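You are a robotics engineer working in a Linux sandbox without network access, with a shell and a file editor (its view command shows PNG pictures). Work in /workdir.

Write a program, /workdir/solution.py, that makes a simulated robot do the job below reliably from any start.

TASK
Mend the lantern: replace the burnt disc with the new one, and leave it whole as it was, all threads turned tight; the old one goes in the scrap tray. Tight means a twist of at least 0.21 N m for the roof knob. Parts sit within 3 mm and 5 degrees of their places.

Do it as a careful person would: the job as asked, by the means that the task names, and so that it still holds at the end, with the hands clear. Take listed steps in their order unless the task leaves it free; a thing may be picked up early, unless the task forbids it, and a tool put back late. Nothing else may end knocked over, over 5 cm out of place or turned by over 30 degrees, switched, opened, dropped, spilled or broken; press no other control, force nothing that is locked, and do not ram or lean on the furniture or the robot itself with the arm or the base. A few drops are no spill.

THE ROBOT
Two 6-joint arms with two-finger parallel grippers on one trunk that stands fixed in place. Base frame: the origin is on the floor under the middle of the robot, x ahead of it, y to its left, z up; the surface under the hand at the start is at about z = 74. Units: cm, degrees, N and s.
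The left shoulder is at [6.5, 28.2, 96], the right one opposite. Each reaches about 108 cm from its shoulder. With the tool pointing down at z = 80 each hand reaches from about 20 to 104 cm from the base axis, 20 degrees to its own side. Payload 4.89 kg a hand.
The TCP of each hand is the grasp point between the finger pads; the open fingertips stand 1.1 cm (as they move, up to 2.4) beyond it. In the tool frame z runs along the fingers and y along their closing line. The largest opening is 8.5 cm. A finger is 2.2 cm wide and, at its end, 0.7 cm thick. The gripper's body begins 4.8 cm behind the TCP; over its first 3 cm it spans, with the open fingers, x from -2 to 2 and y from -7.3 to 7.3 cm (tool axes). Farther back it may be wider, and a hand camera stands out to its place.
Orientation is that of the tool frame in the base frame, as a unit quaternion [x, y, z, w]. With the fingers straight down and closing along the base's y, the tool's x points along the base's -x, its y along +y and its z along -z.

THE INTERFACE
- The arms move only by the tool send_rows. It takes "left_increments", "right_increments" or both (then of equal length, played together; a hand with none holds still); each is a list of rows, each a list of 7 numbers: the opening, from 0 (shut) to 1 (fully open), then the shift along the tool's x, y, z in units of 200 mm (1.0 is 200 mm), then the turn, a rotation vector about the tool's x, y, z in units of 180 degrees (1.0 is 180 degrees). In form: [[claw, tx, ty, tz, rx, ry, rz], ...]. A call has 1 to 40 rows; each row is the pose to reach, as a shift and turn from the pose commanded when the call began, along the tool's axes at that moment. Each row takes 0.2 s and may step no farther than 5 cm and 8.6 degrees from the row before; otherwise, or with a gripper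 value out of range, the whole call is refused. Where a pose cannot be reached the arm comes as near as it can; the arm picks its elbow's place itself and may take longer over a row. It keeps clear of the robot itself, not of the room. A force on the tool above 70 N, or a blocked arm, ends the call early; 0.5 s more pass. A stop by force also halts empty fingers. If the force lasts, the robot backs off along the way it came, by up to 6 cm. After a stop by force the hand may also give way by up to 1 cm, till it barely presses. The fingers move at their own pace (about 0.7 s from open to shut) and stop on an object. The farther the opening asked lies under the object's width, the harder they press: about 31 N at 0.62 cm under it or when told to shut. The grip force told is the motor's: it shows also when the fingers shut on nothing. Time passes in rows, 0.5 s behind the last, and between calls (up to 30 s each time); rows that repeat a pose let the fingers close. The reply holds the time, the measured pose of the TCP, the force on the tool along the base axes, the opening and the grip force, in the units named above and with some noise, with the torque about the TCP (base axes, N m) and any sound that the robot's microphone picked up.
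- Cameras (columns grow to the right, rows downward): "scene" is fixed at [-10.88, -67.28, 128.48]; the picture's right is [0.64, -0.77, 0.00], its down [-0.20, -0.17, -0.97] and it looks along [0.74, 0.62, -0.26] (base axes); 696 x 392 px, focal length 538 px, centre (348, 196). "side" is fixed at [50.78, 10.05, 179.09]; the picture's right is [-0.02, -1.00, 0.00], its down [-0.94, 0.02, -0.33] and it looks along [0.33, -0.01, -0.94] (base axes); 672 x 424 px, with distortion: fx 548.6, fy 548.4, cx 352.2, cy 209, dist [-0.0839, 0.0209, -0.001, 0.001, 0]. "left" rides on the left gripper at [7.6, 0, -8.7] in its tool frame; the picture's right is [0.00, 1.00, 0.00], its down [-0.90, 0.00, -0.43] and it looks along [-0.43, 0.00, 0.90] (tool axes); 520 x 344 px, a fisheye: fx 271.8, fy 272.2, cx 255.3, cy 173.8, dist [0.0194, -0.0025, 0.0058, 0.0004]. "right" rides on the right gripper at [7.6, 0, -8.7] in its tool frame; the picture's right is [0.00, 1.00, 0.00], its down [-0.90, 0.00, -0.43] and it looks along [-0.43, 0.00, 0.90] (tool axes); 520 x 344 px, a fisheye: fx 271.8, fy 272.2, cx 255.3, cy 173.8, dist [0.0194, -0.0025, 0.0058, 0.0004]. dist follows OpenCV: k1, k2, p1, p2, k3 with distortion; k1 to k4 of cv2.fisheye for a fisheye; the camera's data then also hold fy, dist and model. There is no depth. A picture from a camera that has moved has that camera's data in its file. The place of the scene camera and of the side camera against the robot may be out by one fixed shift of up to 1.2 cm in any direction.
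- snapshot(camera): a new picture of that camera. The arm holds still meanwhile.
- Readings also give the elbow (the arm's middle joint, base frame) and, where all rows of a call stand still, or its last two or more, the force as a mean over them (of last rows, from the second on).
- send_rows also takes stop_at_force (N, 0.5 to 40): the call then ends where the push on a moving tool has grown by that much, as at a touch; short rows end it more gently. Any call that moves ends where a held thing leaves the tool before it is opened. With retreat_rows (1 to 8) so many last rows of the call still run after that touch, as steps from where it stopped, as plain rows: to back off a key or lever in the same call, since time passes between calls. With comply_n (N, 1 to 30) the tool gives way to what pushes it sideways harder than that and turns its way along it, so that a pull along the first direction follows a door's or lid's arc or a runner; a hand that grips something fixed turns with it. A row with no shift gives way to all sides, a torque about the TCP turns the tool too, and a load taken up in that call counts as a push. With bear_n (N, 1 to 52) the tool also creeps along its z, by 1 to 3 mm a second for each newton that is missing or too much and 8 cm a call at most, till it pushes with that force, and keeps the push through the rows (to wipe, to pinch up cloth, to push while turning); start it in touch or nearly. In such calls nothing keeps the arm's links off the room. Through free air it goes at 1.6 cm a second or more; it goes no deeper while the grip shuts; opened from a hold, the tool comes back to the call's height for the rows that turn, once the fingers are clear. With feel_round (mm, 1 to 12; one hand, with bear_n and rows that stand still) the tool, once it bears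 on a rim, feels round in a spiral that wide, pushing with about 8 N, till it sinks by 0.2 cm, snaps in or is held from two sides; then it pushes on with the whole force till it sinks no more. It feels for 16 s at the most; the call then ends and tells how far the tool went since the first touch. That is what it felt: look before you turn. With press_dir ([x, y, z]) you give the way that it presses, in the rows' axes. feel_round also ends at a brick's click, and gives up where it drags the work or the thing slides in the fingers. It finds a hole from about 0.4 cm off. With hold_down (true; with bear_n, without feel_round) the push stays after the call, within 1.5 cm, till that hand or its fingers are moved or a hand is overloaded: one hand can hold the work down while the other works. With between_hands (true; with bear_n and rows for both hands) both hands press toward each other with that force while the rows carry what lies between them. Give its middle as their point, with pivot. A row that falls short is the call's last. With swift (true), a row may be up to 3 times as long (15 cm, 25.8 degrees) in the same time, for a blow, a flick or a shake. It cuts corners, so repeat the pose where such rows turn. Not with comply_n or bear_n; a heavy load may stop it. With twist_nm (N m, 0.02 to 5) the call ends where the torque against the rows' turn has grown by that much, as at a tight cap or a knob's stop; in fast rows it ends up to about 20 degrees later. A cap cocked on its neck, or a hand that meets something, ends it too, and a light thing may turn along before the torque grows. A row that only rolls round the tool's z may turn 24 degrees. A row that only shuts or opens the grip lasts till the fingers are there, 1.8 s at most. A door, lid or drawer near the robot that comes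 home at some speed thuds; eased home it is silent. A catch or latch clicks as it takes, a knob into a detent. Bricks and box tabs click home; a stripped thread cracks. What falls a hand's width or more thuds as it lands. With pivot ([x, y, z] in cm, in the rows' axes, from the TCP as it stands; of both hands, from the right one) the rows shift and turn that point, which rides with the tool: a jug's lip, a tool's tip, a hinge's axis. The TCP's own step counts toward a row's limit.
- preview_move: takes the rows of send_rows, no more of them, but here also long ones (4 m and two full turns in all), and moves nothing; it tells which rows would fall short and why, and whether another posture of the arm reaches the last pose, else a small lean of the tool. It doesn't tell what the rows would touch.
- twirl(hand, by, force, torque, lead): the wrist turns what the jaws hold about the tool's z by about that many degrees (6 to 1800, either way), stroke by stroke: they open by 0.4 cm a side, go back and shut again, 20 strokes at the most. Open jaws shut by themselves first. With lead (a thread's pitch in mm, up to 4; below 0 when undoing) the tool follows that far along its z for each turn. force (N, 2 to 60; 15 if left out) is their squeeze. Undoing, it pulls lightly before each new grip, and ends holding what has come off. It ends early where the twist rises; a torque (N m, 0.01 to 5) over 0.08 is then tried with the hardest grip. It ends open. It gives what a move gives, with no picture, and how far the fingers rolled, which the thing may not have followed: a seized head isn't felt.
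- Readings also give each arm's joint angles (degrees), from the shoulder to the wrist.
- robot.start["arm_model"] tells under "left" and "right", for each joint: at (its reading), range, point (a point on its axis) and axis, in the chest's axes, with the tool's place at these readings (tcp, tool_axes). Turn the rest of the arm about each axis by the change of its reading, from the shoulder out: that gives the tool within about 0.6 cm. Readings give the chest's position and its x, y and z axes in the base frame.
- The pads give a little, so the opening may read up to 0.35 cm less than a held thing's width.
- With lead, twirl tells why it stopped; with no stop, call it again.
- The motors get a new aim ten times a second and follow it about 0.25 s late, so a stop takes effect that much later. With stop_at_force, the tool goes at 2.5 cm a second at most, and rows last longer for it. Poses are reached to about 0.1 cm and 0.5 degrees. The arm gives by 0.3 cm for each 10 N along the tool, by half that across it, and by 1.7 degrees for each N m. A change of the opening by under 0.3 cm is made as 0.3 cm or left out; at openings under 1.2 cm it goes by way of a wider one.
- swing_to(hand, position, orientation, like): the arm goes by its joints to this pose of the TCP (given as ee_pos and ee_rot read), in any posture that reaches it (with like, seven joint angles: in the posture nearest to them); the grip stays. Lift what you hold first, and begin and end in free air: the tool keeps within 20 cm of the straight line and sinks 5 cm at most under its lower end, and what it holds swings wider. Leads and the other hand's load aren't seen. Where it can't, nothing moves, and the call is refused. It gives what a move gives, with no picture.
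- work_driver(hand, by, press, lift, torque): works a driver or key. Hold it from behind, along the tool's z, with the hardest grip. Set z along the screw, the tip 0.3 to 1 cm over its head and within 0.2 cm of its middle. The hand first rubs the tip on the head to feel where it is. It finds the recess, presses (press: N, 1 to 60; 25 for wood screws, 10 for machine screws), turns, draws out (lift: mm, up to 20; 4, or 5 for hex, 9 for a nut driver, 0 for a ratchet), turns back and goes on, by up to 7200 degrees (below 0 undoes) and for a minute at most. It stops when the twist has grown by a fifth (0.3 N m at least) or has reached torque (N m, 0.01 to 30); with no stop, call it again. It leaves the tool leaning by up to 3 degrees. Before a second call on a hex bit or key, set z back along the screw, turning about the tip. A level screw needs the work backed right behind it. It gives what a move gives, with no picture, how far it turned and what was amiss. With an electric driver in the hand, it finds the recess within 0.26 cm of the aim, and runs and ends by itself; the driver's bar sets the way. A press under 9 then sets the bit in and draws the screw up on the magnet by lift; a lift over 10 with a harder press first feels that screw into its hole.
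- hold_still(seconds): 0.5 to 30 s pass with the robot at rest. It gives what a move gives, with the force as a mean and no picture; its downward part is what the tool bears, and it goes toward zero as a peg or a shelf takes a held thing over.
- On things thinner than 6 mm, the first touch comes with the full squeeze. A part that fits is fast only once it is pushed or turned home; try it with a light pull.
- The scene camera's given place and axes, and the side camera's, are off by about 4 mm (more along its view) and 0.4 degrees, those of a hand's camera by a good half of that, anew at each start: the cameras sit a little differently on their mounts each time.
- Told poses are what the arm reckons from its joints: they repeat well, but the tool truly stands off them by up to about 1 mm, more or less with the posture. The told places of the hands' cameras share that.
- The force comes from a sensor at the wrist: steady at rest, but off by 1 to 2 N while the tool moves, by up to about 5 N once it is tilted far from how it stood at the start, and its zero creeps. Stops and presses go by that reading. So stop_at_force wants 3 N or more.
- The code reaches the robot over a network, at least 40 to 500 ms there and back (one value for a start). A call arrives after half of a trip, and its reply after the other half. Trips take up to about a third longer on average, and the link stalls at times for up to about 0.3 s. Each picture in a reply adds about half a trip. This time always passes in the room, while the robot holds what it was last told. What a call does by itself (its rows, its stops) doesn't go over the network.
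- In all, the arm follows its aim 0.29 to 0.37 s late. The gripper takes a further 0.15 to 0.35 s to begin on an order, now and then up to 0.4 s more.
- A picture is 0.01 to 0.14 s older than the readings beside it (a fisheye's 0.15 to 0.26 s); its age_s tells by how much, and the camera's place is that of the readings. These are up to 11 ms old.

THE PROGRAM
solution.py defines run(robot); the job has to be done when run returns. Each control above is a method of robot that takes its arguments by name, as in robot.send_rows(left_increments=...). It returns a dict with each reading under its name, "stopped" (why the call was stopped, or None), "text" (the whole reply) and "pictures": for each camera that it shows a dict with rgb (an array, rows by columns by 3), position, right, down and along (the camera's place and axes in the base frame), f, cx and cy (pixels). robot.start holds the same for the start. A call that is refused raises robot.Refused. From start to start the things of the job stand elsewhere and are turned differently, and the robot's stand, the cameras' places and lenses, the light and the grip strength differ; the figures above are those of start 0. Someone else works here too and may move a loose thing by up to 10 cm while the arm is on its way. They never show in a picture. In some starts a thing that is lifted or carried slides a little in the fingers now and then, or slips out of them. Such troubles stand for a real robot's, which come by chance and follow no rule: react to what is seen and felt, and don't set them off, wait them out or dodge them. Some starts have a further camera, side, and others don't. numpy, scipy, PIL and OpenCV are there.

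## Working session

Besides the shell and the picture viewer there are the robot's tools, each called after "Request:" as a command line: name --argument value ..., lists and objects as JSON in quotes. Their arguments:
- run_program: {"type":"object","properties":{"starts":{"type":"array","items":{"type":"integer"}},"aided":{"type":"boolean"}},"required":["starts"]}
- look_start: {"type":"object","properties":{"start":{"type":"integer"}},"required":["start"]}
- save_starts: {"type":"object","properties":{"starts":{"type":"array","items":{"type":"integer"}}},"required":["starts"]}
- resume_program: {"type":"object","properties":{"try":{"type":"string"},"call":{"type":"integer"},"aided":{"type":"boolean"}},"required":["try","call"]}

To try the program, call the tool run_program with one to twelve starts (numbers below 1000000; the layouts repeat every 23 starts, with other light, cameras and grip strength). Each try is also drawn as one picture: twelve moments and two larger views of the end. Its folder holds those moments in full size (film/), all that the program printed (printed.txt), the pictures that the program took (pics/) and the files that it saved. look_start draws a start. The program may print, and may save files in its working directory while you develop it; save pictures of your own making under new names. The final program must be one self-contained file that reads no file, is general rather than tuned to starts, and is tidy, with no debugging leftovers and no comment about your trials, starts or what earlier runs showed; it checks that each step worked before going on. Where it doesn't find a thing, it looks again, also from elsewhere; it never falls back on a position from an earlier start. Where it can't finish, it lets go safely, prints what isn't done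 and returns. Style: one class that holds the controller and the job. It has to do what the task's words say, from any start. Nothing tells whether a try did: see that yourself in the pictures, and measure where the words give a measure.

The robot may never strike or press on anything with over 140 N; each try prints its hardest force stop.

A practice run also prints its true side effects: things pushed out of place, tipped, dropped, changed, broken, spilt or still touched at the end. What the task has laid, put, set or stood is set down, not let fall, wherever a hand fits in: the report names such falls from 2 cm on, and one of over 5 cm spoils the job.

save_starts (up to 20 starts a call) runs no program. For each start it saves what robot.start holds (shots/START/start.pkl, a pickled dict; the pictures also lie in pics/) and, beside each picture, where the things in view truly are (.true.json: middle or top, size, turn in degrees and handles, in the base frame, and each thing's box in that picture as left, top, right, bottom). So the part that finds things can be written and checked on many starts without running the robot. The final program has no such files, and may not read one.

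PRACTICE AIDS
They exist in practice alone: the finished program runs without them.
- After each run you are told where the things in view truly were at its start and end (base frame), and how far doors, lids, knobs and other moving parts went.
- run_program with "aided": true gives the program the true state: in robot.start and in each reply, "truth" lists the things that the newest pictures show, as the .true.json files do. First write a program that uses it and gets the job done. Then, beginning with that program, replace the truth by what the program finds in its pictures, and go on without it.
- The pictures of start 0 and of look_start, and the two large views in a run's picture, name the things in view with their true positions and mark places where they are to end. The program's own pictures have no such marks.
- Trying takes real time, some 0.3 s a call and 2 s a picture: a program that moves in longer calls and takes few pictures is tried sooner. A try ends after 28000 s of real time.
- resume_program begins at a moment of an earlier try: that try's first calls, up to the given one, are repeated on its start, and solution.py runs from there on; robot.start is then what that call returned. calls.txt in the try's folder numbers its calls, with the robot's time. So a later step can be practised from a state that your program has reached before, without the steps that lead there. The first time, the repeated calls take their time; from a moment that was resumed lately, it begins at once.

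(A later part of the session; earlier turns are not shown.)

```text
 231  642.5     roll(310.00) -> False at [86.01 24.94 93.11] F [-0.8, 0.5, -0.1] Tz -0.02 w 4.61
      !232 send_rows stopped in row 15 (left hand): the torque grew by the amount asked; the commanded pose is now the measured one []
 232  647.9     roll(-310.00, -0.11) -> True at [86.01 25.04 93.04] F [-1.7, 1.4, 0.4] Tz -0.21 w 2.94
      !233 twirl the twist at the wrist rose to the torque asked for ['fingers rolled: 8.0', 'strokes: 2', 'stopped: the twist at the wrist rose to the torque asked for']
 233  669.9   tighten() -> None at [86.   25.   93.01] F [-1.0, 0.4, 0.3] Tz -0.03 w 4.48
 234  671.5   grip(4.80) -> 
 236  672.8   check_seat(knob) -> [-0.02  0.    0.03  0.73 -0.73] TRUE [86.0, 25.0] foot 90.4 zc-h/2 90.40 yaw -70.0 tilt 0
 236  672.8 scrap(burnt disc) [left]
 238  677.9     grip(8.50) -> 
 239  677.9   locate_tray() -> [ 91.29 -13.61  74.  ] {'name': 'scrap tray', 'centre': [91.0, -13.5, 76.7], 'size': [18.0, 18.0, 5.5], 'yaw': -90.0, 'tilt': 0, 'foot_top_z': [74.0, 79.5], 'n': 239}
 239  677.9   fetch(right, burnt disc, 8) [left]
 239  677.9     find(burnt disc) [left]
                  search burnt disc near [66.04  0.06 74.  ] -> [65.92  0.03 74.17] [0.9] (0.6s)
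 241  680.3     find(burnt disc) -> [65.92  0.03 74.  ] mounted False TRUE [66.0, 0.1] foot 74.0 zc-h/2 74.00 yaw -90.0 tilt 0
 242  685.4     take(burnt disc, yaw33/lean8) [right]
 244  692.4       grip(4.40) -> 
                  search burnt disc near [65.92  0.03 74.  ] -> [65.71 -0.02 73.99] [0.9] (0.0s)
 246  697.1       probe([65.54 -0.13 76.96], 6) -> False at [65.49 -0.14 76.94] F [0.1, 0.8, -0.5] Tz -0.02 w 4.45
 247  699.1       grip(0) ->  at [65.5  -0.15 76.95] F [0.1, 0.1, 0.1] Tz 0.01 w 2.53
 248  702.2       probe([65.54 -0.13 79.96], 15) -> False at [65.51 -0.11 80.01] F [0.3, 0.1, -2.7] Tz -0.02 w 2.53
 250  706.2   align([ 91.29 -13.61  81.7 ], yaw33/lean8) -> foot [ 91.33 -13.53  81.7 ] d_offset [-0.08  0.    0.04] up [0.01 0.07] TRUE [91.5, -13.4] foot 81.7 zc-h/2 81.70 yaw -90.0 tilt 0
 251  713.5     probe([ 91.05 -13.77  76.18], 4) -> True at [ 91.14 -13.74  77.37] F [-0.4, 1.0, 0.4] Tz -0.01 w 2.53
 251  713.5   lower([ 91.29 -13.61  74.4 ]) -> -0.01 at [ 91.14 -13.74  77.37] F [-0.4, 1.0, 0.4] Tz -0.01 w 2.53
 252  714.8   grip(4.20) -> 
 255  720.3   grip(8.50) -> 
              search burnt disc near [ 91.29 -13.61  74.4 ] -> [ 91.31 -13.52  74.35] [0.98] (0.0s)

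start 14: the program ran to its end; ended at 431 s after 150 calls; force stops 0; side effects: ln disc is still touched; picture: runs/012_start14/film.png
truly, at the start (base frame, cm): new disc middle [72.7, 8.2, 74.9], turned 146.0 degrees; large louvre middle [86.0, 20.0, 81.1], turned -90.0 degrees; medium louvre middle [86.0, 20.0, 83.7], turned -90.0 degrees; lantern globe middle [86.0, 20.0, 83.0], turned -90.0 degrees; lantern roof middle [86.0, 20.0, 89.1], turned -90.0 degrees; roof knob middle [86.0, 20.0, 91.5], turned -90.0 degrees; burnt disc middle [86.0, 20.0, 78.9], turned -90.0 degrees; scrap tray top [91.0, -18.5, 74.4], turned -90.0 degrees
truly, at the end (base frame, cm): new disc middle [86.0, 19.9, 82.9], turned 149.0 degrees; large louvre middle [69.0, 69.0, 75.3], turned -89.0 degrees; small louvre middle [71.1, 34.7, 75.3], turned -69.0 degrees; lantern globe middle [66.0, 52.1, 78.7], turned -89.0 degrees; lantern roof middle [90.1, 45.0, 75.3], turned -88.0 degrees; roof knob middle [75.9, 43.9, 75.1], turned 152.0 degrees; burnt disc middle [63.0, -5.9, 74.9], turned -90.0 degrees; scrap tray top [91.0, -18.5, 74.4], turned -90.0 degrees; lantern leaflet middle [116.2, 13.1, 87.3], turned -98.0 degrees; scrap tray middle [91.0, -18.5, 76.7], turned -90.0 degrees
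6  404.1   lower([85.89 20.07 78.  ], 5) -> 0.85 at [85.17 20.17 81.69] F [3.3, -3.3, 1.1] Tz 0.24 w 2.41
      !147 send_rows stopped in row 3 (left hand): it sank and bears again, or is held from two sides; the commanded pose is now the measured one ['the left tool went since the first touch: [-0.13, -0.06, -0.03]']
 147  408.8   feel() -> None at [85.04 20.11 81.68] F [3.5, -3.1, 1.3] Tz 0.23 w 2.41
 148  410.0     probe([85.04 20.11 79.64], 5) -> True at [85.04 20.1  81.68] F [3.2, -3.3, 1.7] Tz 0.23 w 2.41
 148  410.0   lower([85.83 19.99 78.  ], 5) -> 0.84 at [85.04 20.1  81.68] F [3.2, -3.3, 1.7] Tz 0.23 w 2.41
      !149 send_rows  ['the left tool went since the first touch: [0.12, -0.02, -0.14]']
 149  427.4   feel() -> None at [85.18 20.07 81.53] F [3.9, 7.3, 8.3] Tz 0.22 w 2.41
the new disc does not go down to its seat; trying again
 149  427.4 recover() [left]
 150  430.8   probe([85.18 20.07 96.56], 15) -> True at [85.18 20.06 85.47] F [2.6, -2.7, -0.3] Tz 0.18 w 2.41
Traceback (most recent call last):
  File "solution.py", line 825, in attempt
    return step(*parts)
  File "solution.py", line 885, in g
    try: out = f(job, *a, **k)
               ~^^^^^^^^^^^^^^
  File "solution.py", line 788, in install
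    need(self.foot()[2] < seat[2] + 0.35, f"the {part.name} does not go down to its seat")
    ~~~~^^^^^^^^^^^^^^^^^^^^^^^^^^^^^^^^^^^^^^^^^^^^^^^^^^^^^^^^^^^^^^^^^^^^^^^^^^^^^^^^^^
  File "solution.py", line 355, in need
    raise RuntimeError(trouble)
RuntimeError: the new disc does not go down to its seat

During handling of the above exception, another exception occurred:

Traceback (most recent call last):
  File "solution.py", line 923, in run
    job.run()
    ~~~~~~~^^
  File "solution.py", line 840, in run
    self.attempt(*step)
    ~~~~~~~~~~~~^^^^^^^
  File "solution.py", line 910, in _att
    return _attempt(job, step, *parts)
  File "solution.py", line 828, in attempt
    self.recover()
    ~~~~~~~~~~~~^^
  File "solution.py", line 885, in g
    try: out = f(job, *a, **k)
               ~^^^^^^^^^^^^^^
  File "solution.py", line 814, in recover
    self.lift()
    ~~~~~~~~~^^
  File "solution.py", line 630, in lift
    need(rise < 0 or not self.probe(place + rise * UP, 15), f"the {part.name} does not come away")
    ~~~~^^^^^^^^^^^^^^^^^^^^^^^^^^^^^^^^^^^^^^^^^^^^^^^^^^^^^^^^^^^^^^^^^^^^^^^^^^^^^^^^^^^^^^^^^^
  File "solution.py", line 355, in need
    raise RuntimeError(trouble)
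RuntimeError: the new disc does not come away

start 15: the program ran to its end; ended at 807 s after 272 calls; force stops 0; side effects: none; picture: runs/012_start15/film.png
truly, at the start (base frame, cm): new disc middle [88.9, 1.3, 74.9], turned -132.0 degrees; large louvre middle [86.0, 20.0, 81.1], turned -90.0 degrees; medium louvre middle [86.0, 20.0, 83.7], turned -90.0 degrees; lantern globe middle [86.0, 20.0, 83.0], turned -90.0 degrees; lantern roof middle [86.0, 20.0, 89.1], turned -90.0 degrees; roof knob middle [86.0, 20.0, 91.5], turned -90.0 degrees; burnt disc middle [86.0, 20.0, 78.9], turned -90.0 degrees; scrap tray top [91.0, -18.5, 74.4], turned -90.0 degrees
truly, at the end (base frame, cm): new disc middle [86.0, 19.9, 78.9], turned -163.0 degrees; large louvre middle [86.1, 20.0, 81.1], turned -89.0 degrees; medium louvre middle [85.9, 20.0, 83.7], turned -90.0 degrees; small louvre middle [86.0, 20.0, 86.3], turned -90.0 degrees; lantern globe middle [86.1, 20.0, 83.0], turned -86.0 degrees; lantern roof middle [86.0, 20.1, 89.1], turned -90.0 degrees; roof knob middle [86.0, 20.0, 91.5], turned -76.0 degrees; burnt disc middle [91.5, -18.6, 75.3], turned -89.0 degrees; scrap tray top [91.0, -18.5, 74.4], turned -90.0 degrees
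.3     roll(-310.00, -0.11) -> False at [86.01 20.03 93.15] F [0.7, 0.3, 0.3] Tz 0.02 w 2.94
 246  719.9     roll(310.00) -> False at [86.01 20.03 93.13] F [0.5, 0.6, 0.4] Tz 0.02 w 4.59
      !247 send_rows stopped in row 16 (left hand): the torque grew by the amount asked; the commanded pose is now the measured one []
 247  724.2     roll(-310.00, -0.11) -> True at [85.99 20.01 93.01] F [1.2, -0.8, 0.2] Tz -0.16 w 2.94
      !248 twirl the twist at the wrist rose to the torque asked for ['fingers rolled: 7.0', 'strokes: 2', 'stopped: the twist at the wrist rose to the torque asked for']
 248  746.8   tighten() -> None at [85.99 20.   92.98] F [1.3, -0.4, 0.4] Tz 0.02 w 4.5
 249  748.7   grip(4.80) -> 
 251  750.3   check_seat(knob) -> [-0.02 -0.    0.07  0.55 -0.16] TRUE [86.0, 20.0] foot 90.4 zc-h/2 90.40 yaw -76.0 tilt 0
 251  750.3 scrap(burnt disc) [left]
 253  756.2     grip(8.50) -> 
 254  756.2   locate_tray() -> [ 91.2  -18.64  74.  ] {'name': 'scrap tray', 'centre': [91.0, -18.5, 76.7], 'size': [18.0, 18.0, 5.5], 'yaw': -90.0, 'tilt': 0, 'foot_top_z': [74.0, 79.5], 'n': 254}
 254  756.2   fetch(right, burnt disc, 0) [left]
 254  756.2     find(burnt disc) [left]
                  search burnt disc near [66.01  0.06 74.  ] -> [65.95  0.05 74.12] [0.96] (0.5s)
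 256  759.3     find(burnt disc) -> [65.95  0.05 74.  ] mounted False TRUE [66.0, 0.0] foot 74.0 zc-h/2 74.00 yaw -90.0 tilt 0
 257  764.9     take(burnt disc, yaw30/lean0) [right]
 259  771.6       grip(4.40) -> 
                  search burnt disc near [65.95  0.05 74.  ] -> [65.7  -0.13 74.49] [0.95] (0.0s)
 261  776.7       probe([65.7  -0.13 76.83], 6) -> False at [65.75 -0.19 76.74] F [0.0, -0.3, -0.1] Tz 0.0 w 4.43
 262  779.2       grip(0) ->  at [65.75 -0.19 76.75] F [-0.3, -0.1, -0.1] Tz 0.0 w 2.48
 263  782.5       probe([65.7  -0.13 79.83], 15) -> False at [65.75 -0.22 79.8 ] F [0.2, 0.2, -1.4] Tz -0.01 w 2.48
 265  786.9   align([ 91.2  -18.64  81.7 ], yaw30/lean0) -> foot [ 91.25 -18.72  82.26] d_offset [ 0.04 -0.   -0.54] up [0.47 0.66] TRUE [91.5, -18.6] foot 81.7 zc-h/2 81.80 yaw -90.0 tilt 0
 266  794.9     probe([ 91.24 -18.62  75.49], 4) -> True at [ 91.28 -18.65  77.16] F [0.6, -0.3, 0.4] Tz -0.01 w 2.48
 266  794.9   lower([ 91.2  -18.64  74.4 ]) -> 0.47 at [ 91.28 -18.65  77.16] F [0.6, -0.3, 0.4] Tz -0.01 w 2.48
 267  796.5   grip(4.20) -> 
 270  802.6   grip(8.50) -> 
              search burnt disc near [ 91.2  -18.64  74.4 ] -> [ 91.2  -18.68  74.63] [0.97] (0.0s)
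```

```bash
cd /workdir && wc -l src/*.py && cat src/a_vision.py
```

```text
  307 src/a_vision.py
  538 src/b_job.py
   82 src/z_dev.py
  927 total
"""Mend the path lantern: take it apart, swap the burnt disc for the new one, rebuild it.

The left hand works on the lantern and parks its parts on the bench; the right hand serves the
scrap tray and fetches what the left one cannot reach. All parts are round, so they are found by
fitting their circular edges in the hand cameras' pictures. Units: cm, degrees, N, N m.
"""
from itertools import product
from types import SimpleNamespace

import cv2
import numpy as np
from scipy.optimize import least_squares
from scipy.spatial.transform import Rotation

UP = np.array([0.0, 0.0, 1.0])
BENCH = 74.0

# The lantern's base and the tray; heights are over the bench.
ROD_TOP = 17.4
PITCH = 0.125
TRAY_SIDE, TRAY_TOP, TRAY_FLOOR = 17.8, 5.3, 0.4

# The hand: the fingertips' distance beyond the TCP, a finger's half width, the largest opening.
TIP, PAD, OPEN = 2.38, 1.1, 8.5
# Balls that cover fingers, gripper and camera: x, y, z in the tool frame, and radius.
HAND = np.array([(0, side * y, z, radius) for side in (-1, 1)
                 for y, z, radius in ((1.5, 0.9, 1.6), (3.8, -1.5, 2.0), (4.3, -6.0, 2.9))]
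                + [(0, 0, -6, 3), (-1.5, 0, -11, 4.8), (0, 0, -17, 4.8), (8.3, 0, -9.4, 2.4), (5, 0, -11, 2.5)])
# The arms: their base joints, and the lengths of tool, wrist link, wrist offset and stretched arm.
BASES = {"left": np.array([6.0, 42.0, 96.0]), "right": np.array([6.0, -42.0, 96.0])}
TOOL, WRIST_LINK, WRIST_OFFSET, ARM = 24.2, 10.0, 13.3, 81.7

# Where the hands wait, the spot that both reach well, and the spots from which the bench is searched.
REST = {"left": np.array([52.0, 48.0, 110.0]), "right": np.array([52.0, -45.0, 110.0])}
MIDDLE = np.array([66.0, 0.0, BENCH])
STATIONS = [np.array([x, y, BENCH]) for x, y in
            ((66, 48), (70, 14), (84, -20), (88, 12), (62, -22), (84, 50), (62, 75), (80, -45), (86, 72))]

# The room kept in free air, the knob's turn in one stroke of the wrist, and its final twist.
MARGIN, STROKE, TIGHT = 2.0, 310.0, 0.33


def describe(name, kind, radius, height, seat, width, shoulder, lean, edges):
    """A round part.

    seat: its foot's height in the lantern; width: what the jaws span; shoulder: the lowest height
    that a fingertip may reach; lean: the tool's slant that keeps the hand off the rod; edges:
    circles (radius, height, side, weight), seen on the side near to (1) or far from (-1) the
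    camera or all round (0).
    """
    return SimpleNamespace(name=name, kind=kind, radius=radius, height=height, seat=seat, width=width,
                           shoulder=shoulder, lean=lean, edges=edges, place=None, mounted=kind != "new",
                           lost=False, offset=None, up=None)


def lantern_parts():
    """The lantern's parts from the top down, and the new disc."""
    def louvre(size, radius, seat):
        return describe(size + " louvre", "louvre", radius, 2.6, seat, 2.3, 1.05, 28,
                        [(radius, 0.25, 0, 1.0), (1.2, 2.6, 0, 0.3), (0.45, 2.6, 0, 0.2)])

    def disc(state):
        return describe(state + " disc", state, 6.1, 1.8, 4.0, 2.5, 0.3, 37,
                        [(6.1, 0.0, 1, 1.0), (6.1, 0.3, -1, 1.0), (1.3, 1.8, 0, 0.15), (0.45, 1.8, 0, 0.15)])

    return [
        describe("knob", "knob", 1.6, 2.2, 16.4, 3.1, 0.05, 0, [(1.57, 1.4, 0, 1.0), (1.57, 0.4, 1, 0.5)]),
        describe("roof", "roof", 7.4, 2.6, 13.8, 3.0, 1.25, 0,
                 [(7.4, 0.3, 0, 1.0), (7.2, 0.3, 0, 0.5), (1.5, 2.6, 0, 0.25), (0.45, 2.6, 0, 0.2)]),
        describe("globe", "globe", 6.2, 9.5, 4.3, 0.42, 7.3, 0,
                 [(6.2, 9.5, 0, 1.0), (5.9, 9.5, 0, 1.0), (6.2, 0.0, 1, 0.5), (5.9, 0.0, -1, 0.5)]),
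        louvre("small", 3.5, 11.0), louvre("medium", 4.4, 8.4), louvre("large", 5.3, 5.8),
        disc("burnt"), disc("new")]


def make_view(picture):
    """A hand camera's picture with the camera's place, axes (rows: right, down, along) and lens."""
    rgb = np.asarray(picture["rgb"])[:, :, :3].astype(np.float32)
    smooth = cv2.GaussianBlur(rgb, (0, 0), 0.9)
    dx, dy = (cv2.Sobel(smooth, cv2.CV_32F, *order) / 8 for order in ((1, 0), (0, 1)))
    xx, yy, xy = (dx * dx).sum(2), (dy * dy).sum(2), (dx * dy).sum(2)
    grain = max(float(np.percentile(xx + yy, 40)), 0.5)
    greenish = (rgb[..., 1] > 1.12 * rgb[..., 0]) & (rgb[..., 1] > 50)
    return SimpleNamespace(
        rgb=cv2.GaussianBlur(rgb, (0, 0), 0.6), clear=np.ones(rgb.shape[:2], np.float32), grain=grain,
        slant=np.dstack([xx - yy, 2 * xy]) / (xx + yy + 4 * grain)[..., None],
        bench=np.median(rgb[greenish] if greenish.any() else rgb.reshape(-1, 3), axis=0),
        place=np.array(picture["position"], float),
        axes=Rotation.from_matrix([picture["right"], picture["down"], picture["along"]]).as_matrix(),
        focal=np.array([picture["f"], picture.get("fy", picture["f"])]),
        centre=np.array([picture["cx"], picture["cy"]]),
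        dist=np.array(picture.get("dist", [0.0] * 5), float), fisheye=picture.get("model") == "fisheye")


def remounted(view, error):
    """The view with its camera shifted and turned along the camera's own axes."""
    moved = SimpleNamespace(**vars(view))
    moved.place = view.place + error[:3] @ view.axes
    moved.axes = Rotation.from_rotvec(error[3:], degrees=True).as_matrix() @ view.axes
    return moved


def project(view, points):
    """The pixels that show points of the base frame."""
    local = (np.asarray(points, float) - view.place) @ view.axes.T
    k = view.dist
    if view.fisheye:
        off = np.hypot(local[..., 0], local[..., 1]) + 1e-9
        angle = np.arctan2(off, local[..., 2])
        sq = angle * angle
        bent = angle * (1 + sq * (k[0] + sq * (k[1] + sq * (k[2] + sq * k[3]))))
        flat = local[..., :2] * (bent / off)[..., None]
    else:
        x, y = (local[..., i] / np.maximum(local[..., 2], 1e-3) for i in (0, 1))
        sq = np.minimum(x * x + y * y, 2.0)
        gain = 1 + sq * (k[0] + sq * (k[1] + sq * k[4]))
        flat = np.stack([x * gain + 2 * k[2] * x * y + k[3] * (sq + 2 * x * x),
                         y * gain + 2 * k[3] * x * y + k[2] * (sq + 2 * y * y)], -1)
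    return flat * view.focal + view.centre


def sample(image, pixels, method=cv2.INTER_LINEAR):
    """An image's values at a table of pixels; zero outside of the image."""
    pixels = np.clip(pixels, -1e3, 1e4).astype(np.float32)
    return cv2.remap(image, pixels[..., 0], pixels[..., 1], method)


def hide_fingers(view, place, axes, opening):
    """Marks the picture's border and the hand's own fingers as not to be read."""
    inner, tip = opening / 2, TIP - 1.3 * (opening / OPEN) ** 3
    boxes = [(1.2, inner - 0.05, inner + 0.9, tip - 4.0, tip + 0.1),
             (1.2, inner - 0.05, inner + 1.6, tip - 4.0, tip - 1.4),
             (1.9, inner - 0.05, inner + 2.6, -7.0, tip - 3.6)]
    shapes = [[(x, side * y, z) for x, y, z in product((-half, half), (y0, y1), (z0, z1))]
              for side in (-1, 1) for half, y0, y1, z0, z1 in boxes]
    shapes += [[(x, side * y, z) for x in (-2, 2) for y, z in ((inner + 2.4, tip - 3.6), (7.6, -6.5), (inner, -7))]
               for side in (-1, 1)]
    shapes.append(list(product((-2.2, 2.2), (-4, 0, 4), (-4.8, -7))))
    hidden = np.zeros(view.clear.shape, np.uint8)
    for shape in shapes:
        corners = project(view, place + np.array(shape) @ axes.T)
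        cv2.fillConvexPoly(hidden, cv2.convexHull(np.round(corners).astype(np.int32)), 1)
    hidden[[0, -1]] = hidden[:, [0, -1]] = 1
    view.clear = 1 - cv2.dilate(hidden, np.ones((7, 7), np.uint8)).astype(np.float32)


def upright(tilt):
    """The axes of a part that is tipped about the base's x and y."""
    return Rotation.from_rotvec([tilt[0], tilt[1], 0.0], degrees=True).as_matrix()


def outline(edges, count):
    """Points on a part's edges in its own frame, with outward directions, sides and weights."""
    points, outward, sides, weights = [], [], [], []
    for radius, height, side, weight in edges:
        n = int(count * np.clip(np.sqrt(radius / 5), 0.25, 1))
        angle = (np.arange(n) + 0.5) * 2 * np.pi / n
        outward.append(np.stack([np.cos(angle), np.sin(angle), np.zeros(n)], 1))
        points.append(outward[-1] * radius + height * UP)
        sides.append(np.full(n, side))
        weights.append(np.full(n, weight / n))
    return [np.concatenate(column) for column in (points, outward, sides, weights)]


def trace(view, shape, places, tilt):
    """For a part at each of the places: its edges' pixels, their normals, and weights as due and as seen."""
    points, outward, sides, weights = shape
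    axes = upright(tilt)
    points, outward = places[:, None] + points @ axes.T, outward @ axes.T
    pixels = project(view, points)
    tangent = project(view, points + 0.05 * np.cross(axes[:, 2], outward)) - pixels
    normal = tangent[..., ::-1] * [1, -1] / (np.linalg.norm(tangent, axis=-1, keepdims=True) + 1e-9)
    due = weights * (sides * ((view.place - points) * outward).sum(-1) >= 0)
    return pixels, normal, due, due * (sample(view.clear, pixels) > 0.5)


def match(view, edges, places, tilt=(0, 0)):
    """How well the picture's edges follow the part's, at each of the places: 1 at best."""
    shape, places, scores = outline(edges, 40), np.atleast_2d(places), []
    for first in range(0, len(places), 4000):
        pixels, normal, due, seen = trace(view, shape, places[first:first + 4000], tilt)
        slant = sample(view.slant, pixels)
        nx, ny = normal[..., 0], normal[..., 1]
        agreement = slant[..., 0] * (nx * nx - ny * ny) + slant[..., 1] * 2 * nx * ny
        scores.append((agreement * seen).sum(1) / np.maximum(seen.sum(1), 0.65 * due.sum(1)))
    return np.concatenate(scores)


def edge_points(view, shape, place, tilt, window):
    """The picture's edges within so many pixels of the part's: pixels, normals and weights."""
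    pixels, normal, _, seen = (item[0] for item in trace(view, shape, place[None], tilt))
    steps = np.arange(-window - 0.5, window + 0.51, 0.25)
    profile = sample(view.rgb, pixels[:, None] + steps[:, None] * normal[:, None], cv2.INTER_CUBIC)
    rise, steps = np.linalg.norm(profile[:, 4:] - profile[:, :-4], axis=2), steps[2:-2]
    peak = np.zeros_like(rise)
    peak[:, 1:-1] = rise[:, 1:-1] * (rise[:, 1:-1] >= np.maximum(rise[:, :-2], rise[:, 2:]))
    best = (np.sqrt(peak) * np.exp(-0.5 * (steps / window) ** 2)).argmax(1)
    strength = peak[np.arange(len(best)), best] ** 2
    trust = (seen > 0) * strength / (strength + 12 * view.grain)
    return pixels + steps[best, None] * normal, normal, np.sqrt(trust)


def fit(views, edges, start, spread, windows=(4, 2.5, 1.5, 1.5)):
    """Fits a part's place (3), its tilt (2) and the camera's mounting error (6) to the views.

    spread tells how far each of these may plausibly lie from its start; 0 holds it fixed.
    """
    shape = outline(edges, 90)
    start, spread = (np.pad(np.array(values, float), (0, 11 - len(values))) for values in (start, spread))
    free, state = spread > 0, start.copy()
    for window in windows:
        found = [edge_points(remounted(view, state[5:]), shape, state[:3], state[3:5], window) for view in views]

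        def misfit(values):
            state[free] = values
            points = state[:3] + shape[0] @ upright(state[3:5]).T
            gaps = np.concatenate([((project(remounted(view, state[5:]), points) - pixels) * normal).sum(1)
                                   for view, (pixels, normal, _) in zip(views, found)])
            soft = np.sign(gaps) * np.sqrt(np.log1p((gaps / (0.3 * window)) ** 2)) * 0.3 * window
            return np.concatenate([soft * np.concatenate([trust for _, _, trust in found]),
                                   (values - start[free]) / spread[free]])

        state[free] = least_squares(misfit, state[free], method="lm", xtol=1e-5).x
    return state


def ring(place, radii, height, count=48):
    """Points on level circles about a place: a row for each radius."""
    angle = np.arange(count) * 2 * np.pi / count
    around = np.stack([np.cos(angle), np.sin(angle), np.zeros(count)], 1)
    return place + np.array(radii)[:, None, None] * around + height * UP


def colour_fits(view, part, place):
    """Whether the face at this place has the part's colour."""
    height = {"knob": 1.4, "globe": 0.0}.get(part.kind, 0.4)
    pixels = project(view, ring(place, part.radius * np.linspace(0.5, 0.9, 5), height))
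    colours = sample(view.rgb, pixels)[sample(view.clear, pixels) > 0.5]
    if len(colours) < 60:
        return False
    red, green, blue = colours.T + 1
    grey = np.ptp(colours, axis=1) < 0.2 * colours.max(1)
    pale = np.mean(grey & (red > 1.45 * view.bench[0]))
    brown = np.mean((red > 1.3 * green) & (green > 1.1 * blue))
    gold = np.mean((red > 0.98 * green) & (green > 1.35 * blue))
    return {"knob": gold > 0.5, "roof": pale < 0.3, "globe": part.mounted or pale < 0.4,
            "louvre": np.mean(grey) > 0.4, "burnt": brown > 0.03 and pale > 0.1,
            "new": brown <= 0.03 and pale > 0.6}[part.kind]


def grid(centre, span, step):
    """A square of level places about a centre."""
    ticks = np.arange(-round(span / step), round(span / step) + 1) * step
    return centre + np.stack(np.meshgrid(ticks, ticks, [0.0], indexing="ij"), -1)[:, :, 0]


def search(view, part, centre, span, least, others=()):
    """The place of an upright part within span of the centre and clear of the others, or None.

    least is the poorest match that is accepted.
    """
    step = float(np.clip(np.linalg.norm(view.place - centre) / 110, 0.1, 0.4))
    places = grid(centre, span, step)
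    places = places[sample(np.ones_like(view.clear), project(view, places)) > 0]
    for place, radius in others:
        places = places[np.linalg.norm(places[:, :2] - place[:2], axis=1) > radius]
    scores = match(view, part.edges, places) if len(places) else np.zeros(1)
    for _ in range(6):
        if scores.max() < 0.3:
            break
        guess = places[scores.argmax()]
        scores[np.linalg.norm(places - guess, axis=1) < 1.5] = 0
        place = fit([view], part.edges, guess, [0.5, 0.5, 0.15], (2.5, 1.5, 1.5))[:3]
        if match(view, part.edges, place)[0] > least and colour_fits(view, part, place):
            return place
    return None


def find_tray(view):
    """The red tray's middle on the bench and the points along its walls, or None."""
    red, green, blue = np.moveaxis(view.rgb, 2, 0)
    count, labels, stats, _ = cv2.connectedComponentsWithStats(
        ((red > 1.9 * green) & (red > 1.7 * blue) & (red > 40)).astype(np.uint8))
    if count < 2:
        return None
    blob = cv2.findNonZero((labels == 1 + stats[1:, cv2.CC_STAT_AREA].argmax()).astype(np.uint8))
    shape = cv2.fillConvexPoly(np.zeros_like(view.clear), cv2.convexHull(blob), 1.0)
    places = grid(np.array([view.place[0] + 15, view.place[1], BENCH]), 50, 0.2)
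    inside = np.logical_and(*(sample(shape, project(view, places + z * UP)) > 0.5 for z in (0.5, TRAY_TOP)))
    if inside.sum() < 100:
        return None
    box = cv2.minAreaRect(places[inside][:, :2].astype(np.float32))
    if np.abs(np.array(box[1]) - TRAY_SIDE).max() > 1.3:
        return None
    corners = cv2.boxPoints(box)
    walls = [a + (b - a) * t for a, b in zip(corners, np.roll(corners, 1, 0)) for t in np.arange(0, 1, 1 / 8)]
    return SimpleNamespace(place=np.array([*box[0], BENCH]), walls=np.array(walls))


def bare_bench(view, places):
    """For a table of places: where the picture shows the bench's own green, and where it shows anything."""
    pixels = project(view, places)
    colours = sample(cv2.medianBlur(view.rgb.astype(np.uint8), 9), pixels).astype(float) + 1
    hue = np.abs(colours / colours.sum(-1, keepdims=True) - view.bench / view.bench.sum()).sum(-1)
    light = colours.sum(-1) / view.bench.sum()
    seen = sample(view.clear, pixels) > 0.5
    return seen & (hue < 0.11) & (light > 0.62) & (light < 1.5), seen
```

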